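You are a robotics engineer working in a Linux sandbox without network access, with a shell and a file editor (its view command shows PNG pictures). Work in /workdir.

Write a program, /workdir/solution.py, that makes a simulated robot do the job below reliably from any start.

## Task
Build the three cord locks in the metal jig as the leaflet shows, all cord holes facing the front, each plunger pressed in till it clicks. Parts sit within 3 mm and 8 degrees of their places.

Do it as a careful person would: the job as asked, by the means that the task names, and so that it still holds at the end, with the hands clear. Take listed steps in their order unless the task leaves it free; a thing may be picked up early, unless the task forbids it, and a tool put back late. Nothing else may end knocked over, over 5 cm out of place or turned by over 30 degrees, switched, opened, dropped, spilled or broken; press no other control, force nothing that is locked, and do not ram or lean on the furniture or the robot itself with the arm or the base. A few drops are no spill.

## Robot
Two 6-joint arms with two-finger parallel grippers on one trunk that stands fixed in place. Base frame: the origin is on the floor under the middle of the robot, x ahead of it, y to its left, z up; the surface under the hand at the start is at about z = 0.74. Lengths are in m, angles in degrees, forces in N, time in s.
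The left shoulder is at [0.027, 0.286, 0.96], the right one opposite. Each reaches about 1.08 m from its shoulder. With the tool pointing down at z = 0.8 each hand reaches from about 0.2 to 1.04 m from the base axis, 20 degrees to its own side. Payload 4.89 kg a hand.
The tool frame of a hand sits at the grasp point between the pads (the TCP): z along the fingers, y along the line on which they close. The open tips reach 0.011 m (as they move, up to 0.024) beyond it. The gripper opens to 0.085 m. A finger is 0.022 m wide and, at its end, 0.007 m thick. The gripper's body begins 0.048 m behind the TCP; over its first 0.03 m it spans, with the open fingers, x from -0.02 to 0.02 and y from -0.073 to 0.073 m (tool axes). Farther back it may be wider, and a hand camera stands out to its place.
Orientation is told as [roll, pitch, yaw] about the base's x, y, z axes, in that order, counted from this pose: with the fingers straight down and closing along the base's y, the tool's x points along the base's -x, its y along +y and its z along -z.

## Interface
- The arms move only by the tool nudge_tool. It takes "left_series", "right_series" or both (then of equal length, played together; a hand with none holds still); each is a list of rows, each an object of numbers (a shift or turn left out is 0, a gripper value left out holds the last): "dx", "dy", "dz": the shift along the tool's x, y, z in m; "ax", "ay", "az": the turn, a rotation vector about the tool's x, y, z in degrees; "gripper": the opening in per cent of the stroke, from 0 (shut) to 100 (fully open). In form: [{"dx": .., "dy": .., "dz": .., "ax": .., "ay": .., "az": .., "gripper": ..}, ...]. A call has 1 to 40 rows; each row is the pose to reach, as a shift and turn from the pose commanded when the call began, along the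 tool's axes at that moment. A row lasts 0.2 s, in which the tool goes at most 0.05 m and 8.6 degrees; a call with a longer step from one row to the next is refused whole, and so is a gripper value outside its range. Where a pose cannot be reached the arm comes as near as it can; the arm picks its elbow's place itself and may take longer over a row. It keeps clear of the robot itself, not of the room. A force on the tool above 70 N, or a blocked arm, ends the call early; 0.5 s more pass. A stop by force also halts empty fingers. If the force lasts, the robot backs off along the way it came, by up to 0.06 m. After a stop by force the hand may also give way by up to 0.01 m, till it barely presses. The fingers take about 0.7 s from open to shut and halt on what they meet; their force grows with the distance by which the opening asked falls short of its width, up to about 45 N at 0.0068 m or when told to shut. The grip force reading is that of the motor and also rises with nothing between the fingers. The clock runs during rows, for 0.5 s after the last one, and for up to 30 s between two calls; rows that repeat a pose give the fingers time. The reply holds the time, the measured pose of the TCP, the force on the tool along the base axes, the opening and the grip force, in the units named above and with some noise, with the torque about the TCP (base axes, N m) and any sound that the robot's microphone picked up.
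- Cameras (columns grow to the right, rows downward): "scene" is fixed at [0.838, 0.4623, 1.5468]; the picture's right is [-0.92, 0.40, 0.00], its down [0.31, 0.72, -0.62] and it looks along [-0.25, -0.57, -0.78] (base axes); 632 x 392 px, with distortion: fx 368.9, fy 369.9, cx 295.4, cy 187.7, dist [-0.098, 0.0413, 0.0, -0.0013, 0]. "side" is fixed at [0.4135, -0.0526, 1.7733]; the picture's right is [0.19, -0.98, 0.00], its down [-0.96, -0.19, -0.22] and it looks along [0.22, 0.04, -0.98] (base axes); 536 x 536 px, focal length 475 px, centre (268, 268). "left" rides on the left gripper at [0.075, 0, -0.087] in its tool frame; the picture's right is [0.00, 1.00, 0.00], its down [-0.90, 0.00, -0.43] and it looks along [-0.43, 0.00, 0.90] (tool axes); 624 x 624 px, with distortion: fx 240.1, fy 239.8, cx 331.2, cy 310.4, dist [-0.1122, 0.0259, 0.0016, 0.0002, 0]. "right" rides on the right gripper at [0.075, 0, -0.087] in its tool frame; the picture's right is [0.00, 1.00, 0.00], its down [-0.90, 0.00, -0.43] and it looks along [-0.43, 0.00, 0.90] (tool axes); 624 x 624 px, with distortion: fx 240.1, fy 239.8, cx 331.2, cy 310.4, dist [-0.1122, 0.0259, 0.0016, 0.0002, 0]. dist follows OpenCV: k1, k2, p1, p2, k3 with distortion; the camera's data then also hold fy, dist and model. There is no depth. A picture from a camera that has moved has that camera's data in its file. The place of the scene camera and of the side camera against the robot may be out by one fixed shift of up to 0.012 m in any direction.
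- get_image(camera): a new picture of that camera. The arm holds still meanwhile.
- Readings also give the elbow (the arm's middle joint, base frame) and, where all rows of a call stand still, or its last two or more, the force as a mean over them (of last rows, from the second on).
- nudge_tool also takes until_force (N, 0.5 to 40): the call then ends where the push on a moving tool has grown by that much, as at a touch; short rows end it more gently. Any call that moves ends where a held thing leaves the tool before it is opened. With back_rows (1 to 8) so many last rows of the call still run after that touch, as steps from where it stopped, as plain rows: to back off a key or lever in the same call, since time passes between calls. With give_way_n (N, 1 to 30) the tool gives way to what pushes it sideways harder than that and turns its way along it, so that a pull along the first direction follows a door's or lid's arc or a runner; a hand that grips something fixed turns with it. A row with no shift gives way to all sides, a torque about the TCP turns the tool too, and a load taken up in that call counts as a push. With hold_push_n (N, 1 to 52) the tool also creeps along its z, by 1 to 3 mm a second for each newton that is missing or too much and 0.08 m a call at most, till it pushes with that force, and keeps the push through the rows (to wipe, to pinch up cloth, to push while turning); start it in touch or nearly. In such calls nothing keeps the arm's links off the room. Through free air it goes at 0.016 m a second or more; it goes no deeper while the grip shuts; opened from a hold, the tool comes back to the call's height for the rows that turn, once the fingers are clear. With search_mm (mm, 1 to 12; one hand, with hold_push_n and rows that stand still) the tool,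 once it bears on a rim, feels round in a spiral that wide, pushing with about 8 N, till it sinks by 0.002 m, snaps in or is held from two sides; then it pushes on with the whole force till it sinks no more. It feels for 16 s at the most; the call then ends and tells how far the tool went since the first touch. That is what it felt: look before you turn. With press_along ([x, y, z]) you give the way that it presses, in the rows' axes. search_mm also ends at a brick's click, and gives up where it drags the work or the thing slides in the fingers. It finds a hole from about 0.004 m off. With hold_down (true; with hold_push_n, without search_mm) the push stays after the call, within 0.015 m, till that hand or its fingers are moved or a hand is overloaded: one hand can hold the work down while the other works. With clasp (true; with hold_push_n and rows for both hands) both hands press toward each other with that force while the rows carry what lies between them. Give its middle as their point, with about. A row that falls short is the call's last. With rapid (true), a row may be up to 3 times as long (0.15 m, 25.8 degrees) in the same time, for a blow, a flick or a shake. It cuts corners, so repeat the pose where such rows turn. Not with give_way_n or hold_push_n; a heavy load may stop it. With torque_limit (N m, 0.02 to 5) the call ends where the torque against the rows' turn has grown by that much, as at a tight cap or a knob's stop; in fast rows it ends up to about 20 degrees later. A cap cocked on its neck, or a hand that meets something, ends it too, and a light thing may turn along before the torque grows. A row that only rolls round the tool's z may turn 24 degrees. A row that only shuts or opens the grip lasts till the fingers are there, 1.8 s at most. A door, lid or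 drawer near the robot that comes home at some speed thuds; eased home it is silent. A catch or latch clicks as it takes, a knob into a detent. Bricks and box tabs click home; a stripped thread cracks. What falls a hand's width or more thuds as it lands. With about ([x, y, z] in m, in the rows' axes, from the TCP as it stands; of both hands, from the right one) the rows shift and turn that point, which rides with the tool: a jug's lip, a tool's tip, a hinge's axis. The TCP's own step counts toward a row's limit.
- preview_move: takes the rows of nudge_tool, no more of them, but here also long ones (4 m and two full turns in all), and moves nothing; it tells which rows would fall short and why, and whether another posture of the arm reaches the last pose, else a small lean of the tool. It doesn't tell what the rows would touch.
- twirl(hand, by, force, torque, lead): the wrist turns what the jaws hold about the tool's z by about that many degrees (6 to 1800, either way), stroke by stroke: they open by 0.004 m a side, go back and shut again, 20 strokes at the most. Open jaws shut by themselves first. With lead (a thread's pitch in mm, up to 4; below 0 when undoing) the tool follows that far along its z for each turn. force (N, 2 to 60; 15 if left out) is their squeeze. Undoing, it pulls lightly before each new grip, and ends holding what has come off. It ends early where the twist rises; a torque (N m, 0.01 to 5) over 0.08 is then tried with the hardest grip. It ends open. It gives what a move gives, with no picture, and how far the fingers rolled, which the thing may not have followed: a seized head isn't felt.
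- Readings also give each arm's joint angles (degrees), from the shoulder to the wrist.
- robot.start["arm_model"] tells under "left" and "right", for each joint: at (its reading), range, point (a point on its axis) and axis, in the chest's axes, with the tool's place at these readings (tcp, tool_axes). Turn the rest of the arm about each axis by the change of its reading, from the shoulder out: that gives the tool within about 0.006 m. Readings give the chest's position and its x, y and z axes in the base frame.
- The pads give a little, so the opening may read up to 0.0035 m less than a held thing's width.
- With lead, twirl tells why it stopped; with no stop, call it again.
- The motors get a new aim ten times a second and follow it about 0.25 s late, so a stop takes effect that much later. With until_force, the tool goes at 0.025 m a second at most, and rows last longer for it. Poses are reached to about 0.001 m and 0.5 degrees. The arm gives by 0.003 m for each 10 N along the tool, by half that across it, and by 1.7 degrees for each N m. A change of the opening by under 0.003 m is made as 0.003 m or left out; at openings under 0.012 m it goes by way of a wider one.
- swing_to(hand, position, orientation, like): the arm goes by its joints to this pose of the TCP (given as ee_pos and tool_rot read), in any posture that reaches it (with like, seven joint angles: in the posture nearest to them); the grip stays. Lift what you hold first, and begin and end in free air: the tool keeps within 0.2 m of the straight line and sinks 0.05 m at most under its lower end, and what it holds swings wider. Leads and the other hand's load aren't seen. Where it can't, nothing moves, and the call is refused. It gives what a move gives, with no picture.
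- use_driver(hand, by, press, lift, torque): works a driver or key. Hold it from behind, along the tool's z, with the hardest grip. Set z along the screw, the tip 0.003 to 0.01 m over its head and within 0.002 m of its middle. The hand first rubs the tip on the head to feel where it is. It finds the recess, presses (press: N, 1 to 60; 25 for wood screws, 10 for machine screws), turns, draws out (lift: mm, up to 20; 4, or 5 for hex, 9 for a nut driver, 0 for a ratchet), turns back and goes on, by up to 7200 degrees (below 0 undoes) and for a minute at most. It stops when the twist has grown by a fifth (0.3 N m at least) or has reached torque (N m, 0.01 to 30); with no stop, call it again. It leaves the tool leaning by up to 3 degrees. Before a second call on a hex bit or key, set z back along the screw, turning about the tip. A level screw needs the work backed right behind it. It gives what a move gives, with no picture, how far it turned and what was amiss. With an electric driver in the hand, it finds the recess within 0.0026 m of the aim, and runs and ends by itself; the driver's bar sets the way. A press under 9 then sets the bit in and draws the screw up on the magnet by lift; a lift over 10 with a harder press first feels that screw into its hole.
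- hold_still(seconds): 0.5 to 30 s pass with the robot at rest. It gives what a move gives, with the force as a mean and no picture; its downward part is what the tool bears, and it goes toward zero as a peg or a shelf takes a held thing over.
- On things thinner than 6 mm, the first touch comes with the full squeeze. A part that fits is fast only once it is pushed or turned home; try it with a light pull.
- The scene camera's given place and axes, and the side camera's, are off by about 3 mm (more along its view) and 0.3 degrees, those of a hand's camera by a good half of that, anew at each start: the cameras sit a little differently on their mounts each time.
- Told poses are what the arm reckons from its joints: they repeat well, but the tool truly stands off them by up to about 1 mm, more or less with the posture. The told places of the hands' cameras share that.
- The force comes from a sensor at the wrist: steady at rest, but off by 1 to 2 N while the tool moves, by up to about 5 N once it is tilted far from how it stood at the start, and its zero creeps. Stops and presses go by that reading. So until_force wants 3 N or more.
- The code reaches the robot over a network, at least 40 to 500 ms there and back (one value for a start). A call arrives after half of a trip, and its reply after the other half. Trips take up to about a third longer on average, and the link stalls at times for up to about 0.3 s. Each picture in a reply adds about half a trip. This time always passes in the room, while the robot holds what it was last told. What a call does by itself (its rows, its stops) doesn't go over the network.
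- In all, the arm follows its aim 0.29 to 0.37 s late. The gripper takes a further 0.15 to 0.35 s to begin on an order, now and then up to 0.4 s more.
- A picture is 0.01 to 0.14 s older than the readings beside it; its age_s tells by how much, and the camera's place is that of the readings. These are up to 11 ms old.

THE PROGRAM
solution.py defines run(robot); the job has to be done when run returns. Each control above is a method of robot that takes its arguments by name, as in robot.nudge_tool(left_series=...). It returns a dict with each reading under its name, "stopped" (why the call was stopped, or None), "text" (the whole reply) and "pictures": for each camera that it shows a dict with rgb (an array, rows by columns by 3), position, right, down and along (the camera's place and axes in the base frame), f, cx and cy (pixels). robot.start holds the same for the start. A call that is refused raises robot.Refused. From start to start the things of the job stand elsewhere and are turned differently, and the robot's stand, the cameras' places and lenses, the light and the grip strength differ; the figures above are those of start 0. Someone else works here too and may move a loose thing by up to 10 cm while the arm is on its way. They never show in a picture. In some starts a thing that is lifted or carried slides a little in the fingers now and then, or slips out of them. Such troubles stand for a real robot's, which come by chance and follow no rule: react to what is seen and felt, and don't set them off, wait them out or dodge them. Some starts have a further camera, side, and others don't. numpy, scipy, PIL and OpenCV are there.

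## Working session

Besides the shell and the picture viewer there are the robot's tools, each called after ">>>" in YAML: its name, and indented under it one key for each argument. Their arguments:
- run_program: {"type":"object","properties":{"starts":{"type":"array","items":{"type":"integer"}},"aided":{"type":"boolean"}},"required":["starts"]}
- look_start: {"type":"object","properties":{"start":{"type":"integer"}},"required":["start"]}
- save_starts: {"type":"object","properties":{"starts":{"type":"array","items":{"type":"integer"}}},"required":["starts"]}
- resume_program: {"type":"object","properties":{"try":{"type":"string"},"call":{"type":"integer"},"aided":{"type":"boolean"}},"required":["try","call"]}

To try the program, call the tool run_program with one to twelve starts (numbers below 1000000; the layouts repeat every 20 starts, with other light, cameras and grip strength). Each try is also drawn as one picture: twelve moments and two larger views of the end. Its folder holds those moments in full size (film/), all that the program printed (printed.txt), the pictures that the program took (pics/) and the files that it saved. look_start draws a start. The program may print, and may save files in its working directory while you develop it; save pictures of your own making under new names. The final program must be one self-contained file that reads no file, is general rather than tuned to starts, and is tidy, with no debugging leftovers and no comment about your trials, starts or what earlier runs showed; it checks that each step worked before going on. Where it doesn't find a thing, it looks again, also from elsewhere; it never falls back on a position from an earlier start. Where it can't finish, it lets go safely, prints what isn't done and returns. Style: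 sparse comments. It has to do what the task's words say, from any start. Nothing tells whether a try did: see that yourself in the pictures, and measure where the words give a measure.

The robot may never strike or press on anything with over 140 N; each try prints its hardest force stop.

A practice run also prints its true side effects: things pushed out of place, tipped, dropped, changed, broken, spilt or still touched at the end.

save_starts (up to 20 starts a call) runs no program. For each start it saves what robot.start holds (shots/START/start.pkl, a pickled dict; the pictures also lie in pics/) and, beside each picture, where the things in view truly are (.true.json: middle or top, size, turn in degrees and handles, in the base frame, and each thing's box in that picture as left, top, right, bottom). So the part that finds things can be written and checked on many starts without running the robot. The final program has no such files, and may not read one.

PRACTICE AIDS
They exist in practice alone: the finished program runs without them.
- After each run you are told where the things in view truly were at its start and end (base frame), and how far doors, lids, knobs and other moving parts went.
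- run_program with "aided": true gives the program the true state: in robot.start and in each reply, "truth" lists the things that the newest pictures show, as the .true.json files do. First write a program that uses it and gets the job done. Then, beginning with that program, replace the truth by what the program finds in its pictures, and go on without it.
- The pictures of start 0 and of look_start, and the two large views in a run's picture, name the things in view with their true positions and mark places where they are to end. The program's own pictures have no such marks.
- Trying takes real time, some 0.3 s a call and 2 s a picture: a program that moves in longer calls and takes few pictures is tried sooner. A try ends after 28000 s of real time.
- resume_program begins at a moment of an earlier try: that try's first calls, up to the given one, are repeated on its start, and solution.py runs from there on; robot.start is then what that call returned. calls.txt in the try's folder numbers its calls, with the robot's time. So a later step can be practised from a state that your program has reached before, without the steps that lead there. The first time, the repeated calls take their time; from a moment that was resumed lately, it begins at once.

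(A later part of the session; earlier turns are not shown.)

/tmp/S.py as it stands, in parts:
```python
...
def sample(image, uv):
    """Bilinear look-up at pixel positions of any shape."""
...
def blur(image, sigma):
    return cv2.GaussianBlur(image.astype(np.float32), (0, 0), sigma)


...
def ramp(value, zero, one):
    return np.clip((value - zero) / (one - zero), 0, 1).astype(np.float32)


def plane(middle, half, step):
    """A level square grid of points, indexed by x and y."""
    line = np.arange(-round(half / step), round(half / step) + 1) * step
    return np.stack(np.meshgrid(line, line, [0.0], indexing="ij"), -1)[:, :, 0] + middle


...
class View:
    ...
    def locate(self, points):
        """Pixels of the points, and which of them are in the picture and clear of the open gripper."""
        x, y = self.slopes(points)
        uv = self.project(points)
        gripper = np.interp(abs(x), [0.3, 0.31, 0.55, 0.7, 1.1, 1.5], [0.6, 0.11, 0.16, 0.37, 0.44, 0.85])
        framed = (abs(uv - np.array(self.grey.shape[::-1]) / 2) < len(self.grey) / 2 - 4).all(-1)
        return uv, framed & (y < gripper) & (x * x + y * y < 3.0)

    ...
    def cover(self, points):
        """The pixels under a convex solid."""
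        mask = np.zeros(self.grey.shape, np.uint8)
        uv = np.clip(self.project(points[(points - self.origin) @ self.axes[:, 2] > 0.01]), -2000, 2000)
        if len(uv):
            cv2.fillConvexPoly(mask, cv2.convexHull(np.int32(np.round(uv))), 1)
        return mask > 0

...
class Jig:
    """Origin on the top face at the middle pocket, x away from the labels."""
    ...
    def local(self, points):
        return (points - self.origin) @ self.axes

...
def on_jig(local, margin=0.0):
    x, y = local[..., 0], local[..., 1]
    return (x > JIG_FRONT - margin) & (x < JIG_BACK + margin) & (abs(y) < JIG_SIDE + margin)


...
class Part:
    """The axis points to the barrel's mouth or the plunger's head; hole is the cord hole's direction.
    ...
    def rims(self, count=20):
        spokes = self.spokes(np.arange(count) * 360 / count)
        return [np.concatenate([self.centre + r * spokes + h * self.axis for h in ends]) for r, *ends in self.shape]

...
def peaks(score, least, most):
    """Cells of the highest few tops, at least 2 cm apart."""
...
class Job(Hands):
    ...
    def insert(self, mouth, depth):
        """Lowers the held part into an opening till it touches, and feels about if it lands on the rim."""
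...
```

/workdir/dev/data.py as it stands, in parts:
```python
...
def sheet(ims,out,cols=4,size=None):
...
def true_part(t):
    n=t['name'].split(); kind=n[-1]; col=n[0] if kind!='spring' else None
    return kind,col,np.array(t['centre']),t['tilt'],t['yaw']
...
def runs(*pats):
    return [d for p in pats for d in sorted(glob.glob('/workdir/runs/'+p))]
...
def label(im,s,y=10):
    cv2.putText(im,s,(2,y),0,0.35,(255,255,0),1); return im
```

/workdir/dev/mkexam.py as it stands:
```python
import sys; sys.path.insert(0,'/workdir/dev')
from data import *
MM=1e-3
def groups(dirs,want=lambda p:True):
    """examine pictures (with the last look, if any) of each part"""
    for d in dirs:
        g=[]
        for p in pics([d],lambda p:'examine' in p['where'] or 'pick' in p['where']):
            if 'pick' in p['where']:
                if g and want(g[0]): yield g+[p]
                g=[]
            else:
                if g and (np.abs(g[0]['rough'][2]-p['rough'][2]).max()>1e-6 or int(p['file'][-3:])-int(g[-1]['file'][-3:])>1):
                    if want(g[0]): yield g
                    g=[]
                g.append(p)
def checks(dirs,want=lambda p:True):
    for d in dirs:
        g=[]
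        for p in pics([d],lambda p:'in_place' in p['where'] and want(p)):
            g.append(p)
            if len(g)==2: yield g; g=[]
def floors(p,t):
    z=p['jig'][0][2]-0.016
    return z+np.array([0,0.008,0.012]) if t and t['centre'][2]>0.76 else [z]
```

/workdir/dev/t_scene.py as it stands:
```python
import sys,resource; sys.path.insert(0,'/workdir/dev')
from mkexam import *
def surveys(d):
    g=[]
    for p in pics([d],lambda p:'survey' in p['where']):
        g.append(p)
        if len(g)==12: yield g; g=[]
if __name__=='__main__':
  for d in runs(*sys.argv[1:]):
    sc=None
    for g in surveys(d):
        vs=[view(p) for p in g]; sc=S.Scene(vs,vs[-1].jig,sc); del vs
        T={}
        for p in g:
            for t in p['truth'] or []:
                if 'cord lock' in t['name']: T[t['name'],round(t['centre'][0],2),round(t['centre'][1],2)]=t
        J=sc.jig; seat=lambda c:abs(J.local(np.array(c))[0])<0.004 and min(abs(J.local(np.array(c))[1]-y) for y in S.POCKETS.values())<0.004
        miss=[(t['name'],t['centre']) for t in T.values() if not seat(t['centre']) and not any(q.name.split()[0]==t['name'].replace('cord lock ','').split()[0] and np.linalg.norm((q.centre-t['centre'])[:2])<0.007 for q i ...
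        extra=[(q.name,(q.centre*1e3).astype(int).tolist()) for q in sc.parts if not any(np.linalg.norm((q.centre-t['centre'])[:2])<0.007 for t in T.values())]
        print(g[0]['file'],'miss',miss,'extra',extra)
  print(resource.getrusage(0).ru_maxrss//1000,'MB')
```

```bash
cat /tmp/[abcd].txt | cut -c1-250; cat /tmp/bash_jobs.1000/e4d676aa2acf/stderr | tail
```

```text
017_start140/p057 1 0.93 g0.06 o-0.00 [-27 -29   7] | 0.93 g0.00 o0.00 [  -5 -199    3] | 0.93 g0.00 o-0.00 [ -9 175   3] | 0.93 g0.00 o-0.00 [   4 -217    3] | 0.93 g0.01 o-0.00 [  2 192   3] | 0.93 g0.00 o-0.00 [  59 -247    3] | 0.93 g0.04 o-0.01 
017_start140/p097 1 0.93 g0.07 o0.00 [-27 -29   7] | 0.93 g0.00 o0.00 [  -5 -199    3] | 0.93 g0.02 o-0.00 [-12 167   3] | 0.93 g0.00 o0.00 [   4 -217    3] | 0.93 g0.00 o0.00 [ -2 185   3] | 0.93 g0.08 o-0.00 [ 12 202   3] | 0.93 g0.00 o-0.00 [  59 
017_start140/p124 0 0.93 g0.00 o-0.00 [  -5 -199    3] | 0.93 g0.00 o-0.00 [ -9 172   3] | 0.93 g0.00 o-0.00 [   4 -217    3] | 0.93 g0.00 o-0.00 [  62 -247    3] | 0.93 g0.01 o0.00 [  2 192   3] | 0.93 g0.03 o0.00 [  12 -190    3] | 0.93 g0.11 o0.00
017_start140/p166 0 0.93 g0.02 o0.01 [-17 -27   7] | 0.93 g0.00 o0.00 [  -5 -199    3] | 0.93 g0.00 o-0.00 [-12 170   3] | 0.93 g0.00 o0.00 [   4 -220    3] | 0.93 g0.00 o-0.00 [  62 -247    3] | 0.93 g0.00 o0.00 [ -2 187   3] | 0.93 g0.09 o-0.00 [ 1
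017_start141/p056 1 0.93 g0.11 o0.00 [-27 -27   7] | 0.93 g0.00 o-0.00 [ -10 -182    3] | 0.93 g0.00 o-0.00 [ -9 172   3] | 0.93 g0.00 o0.00 [   0 -199    3] | 0.93 g0.00 o0.00 [ -12 -149    3] | 0.93 g0.16 o-0.00 [ -30 -137    3] | 0.93 g0.07 o0.00 
017_start141/p091 1 0.93 g0.02 o0.00 [-17 165   3] | 0.93 g0.00 o-0.00 [ -10 -182    3] | 0.93 g0.17 o0.00 [ -27 -137    3] | 0.93 g0.00 o0.00 [   0 -199    3] | 0.93 g0.00 o-0.00 [  -7 -162    3] | 0.93 g0.00 o0.00 [ -4 182   3] | 0.93 g0.02 o-0.00 
017_start141/p108 1 0.93 g0.00 o0.00 [ -15 -187    3] | 0.93 g0.00 o0.00 [   1 -197    3] | 0.92 g0.02 o0.02 [ -42 -147    3] | 0.92 g0.11 o0.04 [-32 165   3] | 0.92 g0.00 o-0.00 [ -9 182   3] | 0.92 g0.00 o0.00 [ -45 -177    3] | 0.92 g0.00 o-0.00 [
017_start141/p131 1 0.93 g0.05 o-0.02 [ -37 -139    3] | 0.93 g0.01 o-0.01 [ -17 -144    3] | 0.92 g0.21 o0.06 [-14  95   7] | 0.92 g0.13 o0.01 [-29 160   3] | 0.92 g0.00 o-0.00 [ -47 -182    3] | 0.92 g0.01 o-0.00 [ -47 -159    3] | 0.92 g0.00 o0.00
017_start141/p149 1 0.93 g0.01 o0.00 [-14 167   3] | 0.93 g0.00 o-0.00 [ -10 -182    3] | 0.93 g0.05 o-0.00 [ -15 -142    3] | 0.93 g0.00 o-0.00 [  -7 -162    3] | 0.93 g0.00 o-0.00 [ -2 185   3] | 0.93 g0.07 o-0.00 [ -35 -139    3] | 0.93 g0.07 o-0.
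017_start141/p167 1 0.92 g0.00 o-0.00 [ -10 -177    3] | 0.92 g0.00 o0.00 [ -4 170   3] | 0.92 g0.00 o0.00 [   6 -190    3] | 0.91 g0.01 o-0.01 [ -12 -157    3] | 0.91 g0.05 o0.05 [   0 -209    3] | 0.91 g0.00 o0.00 [   7 -167    3] | 0.91 g0.02 o0.0
017_start141/p190 1 0.93 g0.00 o-0.00 [  -7 -179    3] | 0.93 g0.00 o-0.00 [ -9 180   3] | 0.93 g0.00 o-0.00 [ -27 -182    3] | 0.92 g0.00 o0.00 [   9 -190    3] | 0.92 g0.00 o-0.00 [ -12 -149    3] | 0.92 g0.03 o0.01 [ -40 -142    3] | 0.92 g0.00 o-
017_start141/p215 1 0.93 g0.00 o-0.00 [ -10 -182    3] | 0.93 g0.00 o0.00 [ -9 175   3] | 0.93 g0.02 o0.00 [ -15 -144    3] | 0.93 g0.00 o0.00 [   0 -199    3] | 0.93 g0.07 o-0.00 [ 13 202   3] | 0.93 g0.13 o0.01 [-24 160   3] | 0.93 g0.00 o-0.00 [  
017_start142/p053 1 0.93 g0.00 o-0.00 [-12 167   3] | 0.93 g0.00 o0.00 [  -7 -187    3] | 0.93 g0.02 o0.00 [ -15 -144    3] | 0.93 g0.00 o-0.00 [   7 -202    3] | 0.93 g0.00 o-0.00 [  -7 -164    3] | 0.93 g0.03 o-0.00 [ -37 -144    3] | 0.93 g0.00 o0
017_start142/p077 1 0.93 g0.00 o0.00 [ -20 -184    3] | 0.93 g0.01 o0.00 [ -42 -149    3] | 0.92 g0.00 o0.00 [   0 -194    3] | 0.92 g0.00 o0.00 [ -7 185   3] | 0.92 g0.00 o0.00 [ -47 -169    3] | 0.92 g0.04 o0.01 [  34 -240    3] | 0.92 g0.00 o0.00 
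017_start142/p104 1 0.93 g0.05 o0.00 [-27 -32   7] | 0.93 g0.00 o-0.00 [-14 167   3] | 0.93 g0.00 o0.00 [ -10 -184    3] | 0.93 g0.02 o-0.00 [ -15 -144    3] | 0.93 g0.00 o0.00 [   9 -205    3] | 0.93 g0.00 o0.00 [  -7 -164    3] | 0.93 g0.07 o-0.00 
017_start142/p134 1 0.93 g0.00 o0.00 [ -15 -184    3] | 0.93 g0.00 o-0.00 [ -9 172   3] | 0.93 g0.02 o0.00 [ -15 -144    3] | 0.93 g0.38 o0.00 [  47 -252    3] | 0.93 g0.07 o-0.01 [ -35 -142    3] | 0.93 g0.00 o0.00 [   9 -205    3] | 0.93 g0.00 o0.0
017_start142/p151 1 0.93 g0.00 o0.00 [ -20 -184    3] | 0.93 g0.01 o0.00 [ -42 -149    3] | 0.93 g0.00 o0.00 [   0 -194    3] | 0.92 g0.00 o-0.00 [-14 182   3] | 0.92 g0.00 o-0.00 [  0 197   3] | 0.92 g0.01 o0.00 [ -45 -169    3] | 0.92 g0.01 o0.00 [
017_start142/p164 1 0.93 g0.00 o-0.01 [ -42 -147    3] | 0.93 g0.01 o0.00 [ -20 -147    3] | 0.92 g0.00 o0.00 [ -52 -169    3] | 0.92 g0.01 o-0.00 [-54 165   3] | 0.92 g0.00 o0.00 [  12 -207    3] | 0.92 g0.00 o0.00 [ -45 -189    3] | 0.92 g0.15 o-0.
017_start142/p183 1 0.93 g0.03 o-0.00 [-25 -29   7] | 0.93 g0.00 o0.00 [  -7 -184    3] | 0.93 g0.00 o-0.00 [ -9 172   3] | 0.93 g0.02 o0.00 [ -17 -144    3] | 0.93 g0.00 o-0.00 [   7 -200    3] | 0.93 g0.00 o-0.00 [  -7 -162    3] | 0.93 g0.01 o0.00
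017_start142/p206 1 0.92 g0.00 o0.00 [ -10 -177    3] | 0.92 g0.00 o0.00 [   4 -192    3] | 0.92 g0.01 o0.01 [ -45 -154    3] | 0.92 g0.00 o0.00 [ -27 -187    3] | 0.91 g0.00 o0.00 [ -7 170   3] | 0.91 g0.01 o-0.00 [ -12 -157    3] | 0.91 g0.00 o0.00
017_start142/p228 1 0.93 g0.00 o-0.00 [ -10 -179    3] | 0.93 g0.00 o0.00 [ -9 180   3] | 0.93 g0.00 o-0.00 [ -30 -184    3] | 0.92 g0.00 o0.00 [   7 -190    3] | 0.92 g0.00 o-0.02 [ -17 -144    3] | 0.92 g0.01 o-0.01 [ -42 -147    3] | 0.92 g0.00 o0
017_start142/p262 1 0.93 g0.00 o0.00 [-12 167   3] | 0.93 g0.00 o0.00 [  -7 -184    3] | 0.93 g0.00 o0.00 [   9 -202    3] | 0.93 g0.00 o0.00 [ -12 -149    3] | 0.93 g0.02 o0.00 [ -37 -147    3] | 0.93 g0.00 o0.00 [ -2 185   3] | 0.93 g0.00 o-0.00 [ 
017_start143/p049 1 0.93 g0.00 o0.00 [ -9 172   3] | 0.93 g0.00 o0.00 [  57 -247    3] | 0.93 g0.02 o0.00 [  7 199   3] | 0.93 g0.00 o0.00 [  34 -247    3] | 0.93 g0.01 o-0.00 [   9 -210    3] | 0.92 g0.09 o0.00 [-29 165   3] | 0.92 g0.07 o0.00 [-14 
017_start143/p088 1 0.93 g0.12 o-0.00 [-30 -29   7] | 0.93 g0.00 o0.00 [-12 170   3] | 0.93 g0.00 o-0.00 [  54 -250    3] | 0.93 g0.00 o0.00 [ -2 187   3] | 0.93 g0.05 o-0.00 [   9 -205    3] | 0.93 g0.00 o-0.00 [  34 -247    3] | 0.93 g0.07 o0.00 [ 
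017_start143/p109 1 0.92 g0.01 o-0.01 [-17 180   3] | 0.92 g0.00 o-0.00 [ -2 195   3] | 0.92 g0.00 o-0.00 [  29 -235    3] | 0.92 g0.03 o-0.00 [   7 -207    3] | 0.91 g0.00 o-0.00 [  27 -215    3] | 0.91 g0.01 o0.00 [  39 -252    3] | 0.91 g0.12 o0.0
017_start143/p128 1 0.92 g0.01 o-0.01 [   7 -210    3] | 0.92 g0.01 o-0.01 [-54 167   3] | 0.92 g0.03 o-0.02 [-24 165   3] | 0.92 g0.15 o0.06 [ 10 204   3] | 0.91 g0.09 o0.03 [-17  92   7] | 0.91 g0.27 o0.19 [  9 -90   7] | 0.91 g0.00 o-0.00 [  24 -2
017_start143/p149 1 0.93 g0.07 o0.00 [   4 -207    3] | 0.93 g0.00 o0.00 [-12 172   3] | 0.93 g0.00 o0.00 [  52 -250    3] | 0.93 g0.02 o0.00 [  5 194   3] | 0.93 g0.00 o-0.00 [  32 -247    3] | 0.92 g0.06 o0.00 [-17  92   7] | 0.92 g0.12 o0.00 [-32 
017_start143/p170 1 0.92 g0.02 o0.01 [-12 170   3] | 0.91 g0.00 o0.00 [  84 -172    3] | 0.91 g0.02 o0.02 [ 104 -195    3] | 0.91 g0.02 o0.01 [  0 187   3] | 0.91 g0.01 o0.01 [  14 -210    3] | 0.90 g0.17 o-0.08 [  19 -235    3] | 0.90 g0.20 o0.09 [-
017_start143/p189 1 0.93 g0.00 o0.00 [ -9 182   3] | 0.92 g0.00 o-0.04 [-19 165   3] | 0.91 g0.01 o0.01 [  5 197   3] | 0.91 g0.03 o-0.03 [-59 167   3] | 0.91 g0.00 o-0.00 [  27 -245    3] | 0.91 g0.02 o0.00 [   7 -210    3] | 0.91 g0.00 o-0.03 [  2 
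017_start143/p226 1 0.93 g0.00 o-0.00 [ -9 175   3] | 0.93 g0.00 o0.00 [  57 -250    3] | 0.93 g0.06 o0.00 [   2 -210    3] | 0.93 g0.00 o0.00 [  0 192   3] | 0.93 g0.00 o-0.00 [  37 -247    3] | 0.93 g0.41 o-0.02 [-35 -24   7] | 0.92 g0.24 o-0.00 [ 
016_start131/p043 0 0.93 g0.04 o-0.01 [-14 -35   7] | 0.93 g0.00 o-0.00 [ -14 -175    3] | 0.93 g0.00 o0.00 [   0 -202    3] | 0.93 g0.00 o-0.00 [-12 169   3] | 0.93 g0.00 o-0.00 [ -2 187   3] | 0.93 g0.03 o-0.01 [ 12 202   3] | 0.93 g0.23 o0.00 [ 15
016_start131/p073 0 0.93 g0.02 o-0.00 [ -17 -172    3] | 0.93 g0.00 o-0.00 [   0 -204    3] | 0.93 g0.00 o-0.00 [-12 169   3] | 0.93 g0.00 o-0.00 [ -2 187   3] | 0.93 g0.04 o-0.00 [ 12 202   3] | 0.93 g0.04 o-0.00 [   0 -162    3] | 0.93 g0.19 o0.01 
016_start131/p094 1 0.93 g0.00 o-0.00 [ -17 -175    3] | 0.93 g0.00 o0.00 [-12 169   3] | 0.93 g0.00 o0.00 [   0 -204    3] | 0.93 g0.00 o-0.00 [ -2 187   3] | 0.93 g0.04 o-0.00 [ 12 202   3] | 0.93 g0.11 o0.00 [  -2 -160    3] | 0.93 g0.19 o0.00 [-3
016_start131/p126 1 0.93 g0.00 o-0.00 [ -12 -175    3] | 0.93 g0.00 o0.00 [-10 174   3] | 0.93 g0.00 o-0.00 [  -4 -200    3] | 0.93 g0.00 o-0.00 [  0 192   3] | 0.93 g0.00 o0.00 [   5 -217    3] | 0.93 g0.12 o-0.00 [ 14 207   3] | 0.93 g0.11 o-0.00 [
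016_start131/p137 1 0.93 g0.00 o0.00 [  -9 -197    3] | 0.93 g0.00 o0.00 [ -24 -180    3] | 0.92 g0.00 o-0.00 [-12 179   3] | 0.92 g0.00 o-0.00 [ -24 -212    3] | 0.92 g0.00 o0.00 [   0 -214    3] | 0.92 g0.06 o0.01 [ -47 -180    3] | 0.92 g0.02 o0.0
016_start131/p158 1 0.92 g0.00 o0.00 [   0 -212    3] | 0.92 g0.06 o-0.01 [-27 164   3] | 0.92 g0.01 o-0.01 [ -52 -185    3] | 0.92 g0.02 o-0.02 [ -29 -175    3] | 0.92 g0.08 o0.03 [-15  92   7] | 0.92 g0.02 o-0.01 [-55 164   3] | 0.92 g0.13 o0.04 [ 
016_start131/p177 1 0.93 g0.00 o0.00 [ -17 -175    3] | 0.93 g0.00 o0.00 [   0 -204    3] | 0.93 g0.00 o-0.00 [-12 169   3] | 0.93 g0.00 o-0.00 [ -2 187   3] | 0.93 g0.05 o-0.01 [ 12 205   3] | 0.93 g0.10 o-0.01 [  -2 -160    3] | 0.93 g0.00 o0.00 [ 
016_start131/p196 1 0.92 g0.00 o0.00 [ -14 -180    3] | 0.92 g0.01 o0.01 [  -7 -200    3] | 0.92 g0.02 o0.01 [ -7 169   3] | 0.91 g0.00 o0.00 [ -34 -182    3] | 0.91 g0.05 o0.04 [  15 -162    3] | 0.91 g0.00 o0.00 [ -34 -227    3] | 0.91 g0.00 o-0.00
016_start131/p215 1 0.93 g0.00 o-0.00 [-10 182   3] | 0.93 g0.00 o0.00 [ -14 -180    3] | 0.92 g0.00 o-0.02 [ -34 -177    3] | 0.92 g0.03 o-0.02 [-25 167   3] | 0.92 g0.06 o0.03 [   0 -164    3] | 0.92 g0.01 o-0.01 [-57 167   3] | 0.91 g0.01 o0.01 [ 
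016_start131/p255 0 0.93 g0.00 o0.00 [   2 -204    3] | 0.93 g0.00 o-0.00 [ -14 -180    3] | 0.93 g0.00 o-0.00 [-10 172   3] | 0.93 g0.00 o-0.00 [  0 189   3] | 0.93 g0.12 o-0.01 [-27 162   3] | 0.93 g0.11 o0.01 [  -2 -160    3] | 0.93 g0.09 o0.00 [ 
016_start131/p276 1 0.93 g0.00 o0.00 [  -9 -200    3] | 0.93 g0.00 o0.00 [ -22 -182    3] | 0.92 g0.00 o0.00 [-17 172   3] | 0.92 g0.00 o-0.00 [ -27 -210    3] | 0.92 g0.00 o0.00 [   5 -214    3] | 0.92 g0.01 o0.01 [ -42 -185    3] | 0.92 g0.00 o-0.0
016_start132/p043 0 0.93 g0.01 o-0.00 [-15 -32   7] | 0.93 g0.06 o-0.01 [  9 -85   7] | 0.93 g0.05 o0.03 [-14  22   7] | 0.93 g0.00 o0.00 [ -9 175   3] | 0.93 g0.00 o-0.00 [  -3 -184    3] | 0.93 g0.04 o0.01 [ 10 202   3] | 0.93 g0.17 o0.00 [-24 160 
016_start132/p063 0 0.93 g0.03 o-0.01 [-12 165   3] | 0.93 g0.00 o0.00 [ -4 185   3] | 0.93 g0.00 o-0.00 [  -5 -174    3] | 0.93 g0.04 o0.01 [ 10 202   3] | 0.93 g0.01 o-0.00 [  44 -242    3] | 0.93 g0.06 o0.00 [-17  92   7] | 0.93 g0.06 o0.01 [  -5 
016_start132/p097 0 0.93 g0.00 o-0.00 [-12 170   3] | 0.93 g0.00 o0.00 [ -1 187   3] | 0.93 g0.10 o0.01 [ 13 204   3] | 0.93 g0.00 o0.00 [  -5 -174    3] | 0.93 g0.17 o0.00 [-29 160   3] | 0.93 g0.09 o0.02 [  54 -252    3] | 0.93 g0.02 o-0.00 [  -2 -
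016_start132/p109 0 0.93 g0.00 o-0.00 [-11 185   3] | 0.92 g0.02 o-0.01 [ -10 -192    3] | 0.92 g0.03 o0.01 [-22 167   3] | 0.92 g0.00 o-0.01 [  3 199   3] | 0.92 g0.02 o-0.01 [  -7 -172    3] | 0.91 g0.00 o0.00 [   9 -190    3] | 0.91 g0.06 o-0.01 [
016_start132/p142 0 0.93 g0.00 o0.00 [ -9 175   3] | 0.93 g0.10 o-0.01 [  46 -250    3] | 0.93 g0.00 o0.00 [  0 192   3] | 0.93 g0.01 o-0.00 [  -5 -167    3] | 0.93 g0.09 o-0.01 [-32 162   3] | 0.93 g0.00 o-0.00 [   0 -187    3] | 0.93 g0.22 o0.02 [ 
016_start132/p162 1 0.93 g0.00 o-0.00 [ -9 175   3] | 0.93 g0.02 o0.01 [  8 199   3] | 0.93 g0.01 o0.00 [  -2 -169    3] | 0.93 g0.11 o0.02 [  51 -252    3] | 0.93 g0.17 o0.00 [-24 160   3] | 0.92 g0.03 o0.01 [  -2 -147    3] | 0.92 g0.01 o-0.00 [-24
016_start120/p029 0 0.93 g0.00 o-0.00 [-10 -27   7] | 0.93 g0.12 o0.00 [ 12 -85   7] | 0.93 g0.00 o-0.00 [  -2 -202    3] | 0.93 g0.00 o-0.00 [-12 172   3] | 0.93 g0.02 o0.00 [  7 199   3] | 0.93 g0.04 o-0.00 [  9 -32   7] | 0.93 g0.00 o-0.00 [   7 -
016_start120/p094 0 0.93 g0.00 o0.00 [  -5 -199    3] | 0.93 g0.02 o-0.00 [-12 165   3] | 0.93 g0.00 o-0.00 [ -4 185   3] | 0.93 g0.00 o0.00 [   4 -217    3] | 0.93 g0.16 o0.00 [-32 160   3] | 0.93 g0.03 o0.00 [ 10 199   3] | 0.93 g0.00 o-0.00 [  57 
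016_start120/p122 0 0.93 g0.09 o0.00 [-27 -27   7] | 0.93 g0.00 o-0.00 [-12 172   3] | 0.93 g0.00 o0.00 [  -2 -204    3] | 0.93 g0.00 o0.00 [ -2 190   3] | 0.93 g0.00 o-0.00 [  62 -247    3] | 0.93 g0.15 o-0.01 [ 12 204   3] | 0.93 g0.00 o-0.00 [   7
016_start120/p147 0 0.93 g0.03 o0.01 [-17  25   7] | 0.93 g0.00 o-0.00 [  -5 -199    3] | 0.93 g0.00 o-0.00 [ -9 177   3] | 0.93 g0.15 o-0.01 [-27 160   3] | 0.93 g0.00 o0.00 [  2 194   3] | 0.93 g0.00 o-0.00 [   4 -217    3] | 0.93 g0.00 o-0.00 [  6
016_start120/p176 0 0.93 g0.02 o0.01 [-14  25   7] | 0.93 g0.02 o-0.00 [-14 165   3] | 0.93 g0.00 o0.00 [  -2 -204    3] | 0.93 g0.00 o0.00 [ -4 182   3] | 0.93 g0.00 o-0.00 [  62 -247    3] | 0.93 g0.00 o-0.00 [   7 -222    3] | 0.93 g0.03 o0.00 [-2
016_start121/p029 0 0.93 g0.01 o0.00 [-12 -27   7] | 0.93 g0.24 o-0.01 [12 -4  7] | 0.93 g0.01 o-0.00 [  7 -24   7] | 0.93 g0.00 o0.00 [ -14 -182    3] | 0.93 g0.00 o-0.00 [-10 174   3] | 0.93 g0.00 o0.00 [  -9 -155    3] | 0.93 g0.00 o0.00 [   2 -19
016_start121/p057 0 0.93 g0.00 o-0.00 [ -9 -30   7] | 0.93 g0.00 o0.00 [  -9 -185    3] | 0.93 g0.06 o0.00 [-12 164   3] | 0.93 g0.00 o-0.00 [ -14 -150    3] | 0.93 g0.00 o0.00 [   0 -212    3] | 0.93 g0.20 o-0.00 [-32 -30   7] | 0.93 g0.05 o-0.00 [ 
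016_start121/p088 0 0.93 g0.04 o-0.01 [-24 -30   7] | 0.93 g0.00 o0.00 [ -14 -182    3] | 0.93 g0.00 o-0.00 [-10 169   3] | 0.93 g0.00 o0.00 [  -9 -162    3] | 0.93 g0.07 o-0.00 [ -34 -140    3] | 0.93 g0.00 o-0.00 [  -2 -200    3] | 0.93 g0.15 o-0.0
016_start121/p109 0 0.93 g0.00 o0.00 [ -22 -185    3] | 0.93 g0.02 o0.02 [ -44 -145    3] | 0.93 g0.01 o0.01 [  -2 -197    3] | 0.92 g0.00 o0.00 [ -47 -177    3] | 0.92 g0.00 o0.00 [ -7 177   3] | 0.92 g0.00 o0.00 [  -4 -175    3] | 0.91 g0.00 o0.00 
016_start121/p154 0 0.93 g0.00 o-0.00 [ -14 -182    3] | 0.93 g0.00 o0.00 [ -7 174   3] | 0.93 g0.00 o-0.00 [  -9 -162    3] | 0.93 g0.00 o-0.00 [  -2 -200    3] | 0.93 g0.06 o-0.00 [-27 -30   7] | 0.93 g0.22 o0.02 [  67 -249    3] | 0.93 g0.03 o0.00
016_start121/p179 0 0.93 g0.00 o0.00 [  -2 -192    3] | 0.93 g0.00 o0.00 [ -7 174   3] | 0.93 g0.06 o-0.00 [  9 200   3] | 0.93 g0.00 o0.00 [  -4 -172    3] | 0.93 g0.07 o0.00 [-25 164   3] | 0.93 g0.05 o0.00 [-17  92   7] | 0.93 g0.26 o0.03 [  72 -2
016_start123/p029 0 0.93 g0.01 o0.00 [-12 -27   7] | 0.93 g0.12 o0.00 [-2 20  7] | 0.93 g0.19 o-0.00 [12 -5  7] | 0.93 g0.35 o-0.03 [-35 -29   7] | 0.93 g0.01 o0.00 [  7 -25   7] | 0.93 g0.00 o0.00 [ -9 172   3] | 0.93 g0.00 o-0.00 [  57 -252    3] |
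016_start123/p069 0 0.93 g0.00 o0.00 [ -9 170   3] | 0.93 g0.00 o-0.00 [  57 -252    3] | 0.93 g0.01 o-0.00 [   9 -207    3] | 0.93 g0.03 o0.01 [-12 -32   7] | 0.93 g0.00 o0.00 [  37 -247    3] | 0.93 g0.01 o0.00 [  0 187   3] | 0.92 g0.39 o-0.00 [-3
016_start123/p095 0 0.93 g0.04 o0.03 [-15 -32   7] | 0.92 g0.00 o-0.00 [  32 -235    3] | 0.92 g0.00 o0.00 [ -9 172   3] | 0.92 g0.02 o0.01 [  12 -210    3] | 0.92 g0.14 o0.11 [  7 -35   7] | 0.91 g0.00 o-0.00 [  49 -245    3] | 0.91 g0.03 o-0.01 [ -
016_start123/p113 1 0.93 g0.12 o0.00 [-30 -29   7] | 0.93 g0.00 o-0.00 [ -7 172   3] | 0.93 g0.01 o0.00 [  12 -210    3] | 0.93 g0.00 o0.00 [  39 -247    3] | 0.93 g0.14 o-0.01 [-24 162   3] | 0.93 g0.00 o-0.00 [  57 -257    3] | 0.93 g0.08 o0.00 [ 1
016_start123/p140 1 0.93 g0.00 o0.00 [ -9 172   3] | 0.93 g0.00 o-0.00 [  57 -252    3] | 0.93 g0.10 o0.01 [   9 -202    3] | 0.93 g0.07 o0.00 [-25 -27   7] | 0.93 g0.00 o-0.00 [  0 189   3] | 0.93 g0.10 o0.00 [ 15 204   3] | 0.93 g0.15 o0.01 [  -7 -
016_start123/p173 0 0.93 g0.09 o0.00 [-27 -27   7] | 0.93 g0.00 o0.00 [ -9 172   3] | 0.93 g0.00 o-0.00 [  57 -250    3] | 0.93 g0.01 o0.00 [  0 189   3] | 0.93 g0.00 o0.00 [  37 -247    3] | 0.93 g0.01 o-0.00 [  12 -210    3] | 0.92 g0.11 o0.01 [ 15
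016_start127/p029 0 0.93 g0.01 o-0.00 [-12 -30   7] | 0.93 g0.02 o0.00 [  7 -27   7] | 0.93 g0.00 o-0.00 [ -12 -185    3] | 0.93 g0.00 o0.00 [-10 177   3] | 0.93 g0.00 o-0.00 [   2 -212    3] | 0.93 g0.07 o-0.01 [  9 205   3] | 0.93 g0.00 o-0.00 [  6
016_start127/p061 0 0.93 g0.02 o0.01 [-14 -27   7] | 0.93 g0.02 o0.01 [  5 -24   7] | 0.93 g0.00 o0.00 [  -9 -197    3] | 0.93 g0.01 o0.00 [-12  29   7] | 0.93 g0.01 o0.01 [ -24 -180    3] | 0.93 g0.04 o0.02 [ 7 22  7] | 0.92 g0.00 o-0.00 [-15 184   
016_start127/p080 0 0.93 g0.09 o0.04 [-19 -32   7] | 0.93 g0.17 o-0.00 [ 12 -82   7] | 0.93 g0.00 o-0.00 [ -12 -185    3] | 0.93 g0.00 o-0.00 [-10 174   3] | 0.93 g0.00 o0.00 [  -2 -205    3] | 0.93 g0.00 o-0.00 [ -2 194   3] | 0.93 g0.23 o0.01 [ 14 
016_start127/p114 0 0.93 g0.19 o0.00 [ 12 -84   7] | 0.93 g0.02 o0.00 [-19 -30   7] | 0.93 g0.00 o0.00 [-12 169   3] | 0.93 g0.00 o-0.00 [  -9 -190    3] | 0.93 g0.00 o-0.00 [   5 -212    3] | 0.93 g0.00 o0.00 [ -2 189   3] | 0.93 g0.12 o0.01 [ 12 20
016_start127/p132 0 0.93 g0.00 o-0.00 [ -12 -185    3] | 0.93 g0.00 o0.00 [-10 174   3] | 0.93 g0.00 o-0.00 [  -2 -205    3] | 0.93 g0.01 o-0.00 [  0 192   3] | 0.93 g0.10 o0.00 [-27 164   3] | 0.93 g0.23 o0.00 [ 14 207   3] | 0.93 g0.00 o-0.00 [  60
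016_start127/p168 0 0.93 g0.00 o0.00 [ -12 -185    3] | 0.93 g0.00 o-0.00 [-10 174   3] | 0.93 g0.00 o0.00 [  -2 -205    3] | 0.93 g0.04 o-0.00 [  9 202   3] | 0.93 g0.06 o-0.00 [-24 -30   7] | 0.93 g0.01 o0.00 [  60 -257    3] | 0.93 g0.00 o-0.00 [ 
```

View /workdir/v/nova.png

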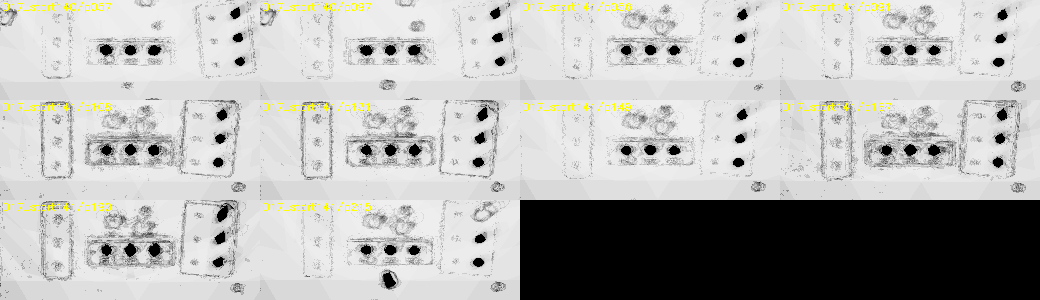

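```bash
cd /workdir; export OMP_NUM_THREADS=1 OPENBLAS_NUM_THREADS=1; cat > dev/t_nov.py <<'E'
import sys; sys.path.insert(0,'/workdir/dev')
from t_scene import *
from scipy import ndimage
MM=1e-3
def novelty(views,firsts,spots,parts):
    total=count=0
    for view,first in zip(views,firsts):
        ground=spots+(spots-view.origin)*7*MM/(view.origin[2]-spots[...,2:])
        (now,seen),(then,known)=view.locate(ground),first.locate(ground)
        change=np.log(S.sample(S.blur(view.rgb,0.8),now)+20)-np.log(S.sample(S.blur(first.rgb,0.8),then)+20)
        change=np.uint8(np.clip(128+200*change,0,255))
        change=np.float32(cv2.absdiff(change,cv2.medianBlur(change,15)).max(-1))
        hidden=np.zeros(view.grey.shape,bool)
        for part in parts: hidden|=view.cover(np.concatenate(part.rims()))
        hidden=ndimage.binary_dilation(hidden,iterations=3)
        use=seen&known&(S.sample(np.float32(hidden),now)<0.5)
        total=total+S.ramp(change,10,30)*use; count=count+use
    return total/(count+0.7)
ims=[]
for d in runs(*sys.argv[1:]):
    firsts=None
    for k,g in enumerate(surveys(d)):
        g.sort(key=lambda p:p['side']); jig=S.Jig(*g[-1]['jig'])
        if k>6: break
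        vs=[view(p) for p in g]
        if firsts is None: firsts=vs; continue
        T={};P={}
        for p in g:
            for t in p['truth'] or []:
                if 'cord lock' not in t['name']: continue
                kind,col,c,tilt,yaw=true_part(t); L=jig.local(c)
                if kind=='spring':
                    if c[2]>0.7565 and S.on_jig(L): T[round(c[0],2),round(c[1],2)]=t
                elif tilt<8: P[t['name']]=S.Part(kind,col,c)
        spots=S.plane(jig.origin+7*MM*S.UP,0.13,S.CELL)[28:-28]
        n=novelty(vs,firsts,spots,P.values())
        score=S.blur(n,1.2)*S.on_jig(jig.local(spots))
        out=[]
        for c in S.peaks(score,0.2,4):
            e=[np.linalg.norm((spots[c]-t['centre'])[:2]) for t in T.values()]
            out.append('%s%.2f %s'%('HIT %.1fmm '%(min(e)*1e3) if e and min(e)<0.012 else '',score[c],(jig.local(spots[c])*1e3).astype(int)[:2].tolist()))
        print(g[0]['file'][9:],len(T),' | '.join(out),flush=True)
        if T: ims.append(label(cv2.resize(np.uint8(np.dstack([n[::-1,::-1]*255]*3)),None,fx=2.5,fy=2.5),g[0]['file'][9:]))
if ims: sheet(ims[:30],'v/nov.png',5)
E
time python dev/t_nov.py '017*' '016_start131' '016_start123' | cut -c1-150
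```

```text
140/p057 1 HIT 1.4mm 0.85 [-22, 52] | 0.30 [7, -75] | 0.30 [10, 44] | 0.29 [7, -15]
140/p097 1 HIT 2.3mm 0.79 [-22, -77] | 0.36 [7, 44] | 0.32 [10, 72] | 0.31 [7, -75]
140/p124 0 0.33 [10, 47] | 0.32 [7, -75] | 0.30 [7, -15] | 0.29 [10, 74]
140/p166 0 0.36 [4, -15] | 0.31 [10, 74] | 0.30 [7, -80] | 0.28 [7, 44]
141/p056 1 HIT 1.5mm 0.77 [-24, 47] | 0.22 [10, 72]
141/p091 1 HIT 3.5mm 0.76 [-22, 50] | 0.24 [10, 72]
141/p108 1 HIT 3.6mm 0.73 [-24, 50] | 0.37 [-27, -2] | 0.34 [-27, -64] | 0.28 [-35, -104]
141/p131 1 HIT 3.6mm 0.78 [-24, 50] | 0.42 [7, 42] | 0.34 [7, -47] | 0.30 [-24, 2]
141/p149 1 HIT 1.5mm 0.78 [-24, 47] | 0.21 [5, 44] | 0.21 [12, 69]
141/p167 1 HIT 3.6mm 0.70 [-24, 50] | 0.47 [-27, -59] | 0.44 [-29, 0] | 0.33 [-35, -104]
142/p053 1 HIT 2.2mm 0.85 [-24, 62] | 0.24 [22, 87] | 0.21 [9, -72]
142/p077 1 HIT 2.6mm 0.84 [-24, 60] | 0.42 [-25, -52] | 0.42 [-27, 0] | 0.33 [2, 74]
142/p104 1 HIT 1.7mm 0.85 [-22, 60] | 0.26 [7, 47] | 0.23 [5, 12] | 0.23 [22, 89]
142/p134 1 HIT 2.2mm 0.85 [-24, 62] | 0.23 [22, 87] | 0.23 [10, 47]
142/p151 1 HIT 2.2mm 0.78 [-24, 62] | 0.45 [-32, 2] | 0.42 [-27, -52] | 0.35 [19, -100]
142/p164 1 HIT 2.6mm 0.82 [-24, 60] | 0.39 [22, 89] | 0.34 [-29, 5] | 0.30 [-27, -54]
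143/p049 1 HIT 1.7mm 0.86 [-24, 52] | 0.26 [7, 72] | 0.22 [-25, -2] | 0.22 [7, -47]
143/p088 1 HIT 1.7mm 0.86 [-24, 52] | 0.25 [7, -47]
143/p109 1 HIT 1.9mm 0.82 [-27, 52] | 0.42 [-27, 2] | 0.31 [-27, -54] | 0.26 [5, 77]
143/p128 1 HIT 1.9mm 0.86 [-27, 52] | 0.28 [7, -47] | 0.27 [-27, -54] | 0.26 [7, 72]
143/p149 1 HIT 1.7mm 0.85 [-24, 52] | 0.24 [10, 72] | 0.22 [7, -47]
143/p170 1 HIT 1.9mm 0.82 [-27, 52] | 0.60 [-30, -62] | 0.56 [-29, 0] | 0.32 [-29, 72]
131/p043 0 0.20 [7, 12]
131/p073 0 0.21 [7, 12]
131/p094 1 HIT 1.8mm 0.75 [-32, -20] | 0.24 [4, 15]
131/p126 1 HIT 1.8mm 0.74 [-32, -20]
131/p137 1 HIT 3.1mm 0.75 [-34, -20] | 0.36 [4, 77] | 0.36 [-29, 0] | 0.28 [-27, -60]
131/p158 1 HIT 4.3mm 0.69 [-32, -22] | 0.32 [-34, -2] | 0.30 [4, 47] | 0.30 [7, -44]
123/p029 0 
123/p069 0 0.27 [7, 14] | 0.20 [7, -12]
123/p095 0 0.39 [7, 74] | 0.38 [-32, 2] | 0.34 [-30, -54] | 0.28 [-29, 55]
123/p113 1 HIT 1.1mm 0.82 [-14, 77] | 0.23 [10, 74] | 0.23 [7, 14] | 0.23 [7, -47]
123/p140 1 HIT 1.1mm 0.83 [-14, 77] | 0.27 [7, 14] | 0.23 [7, -47] | 0.23 [10, 74]
123/p173 0 0.28 [10, 74] | 0.26 [7, 14] | 0.25 [9, -47]
real	0m11.559s
user	0m10.168s
sys	0m1.002s
```

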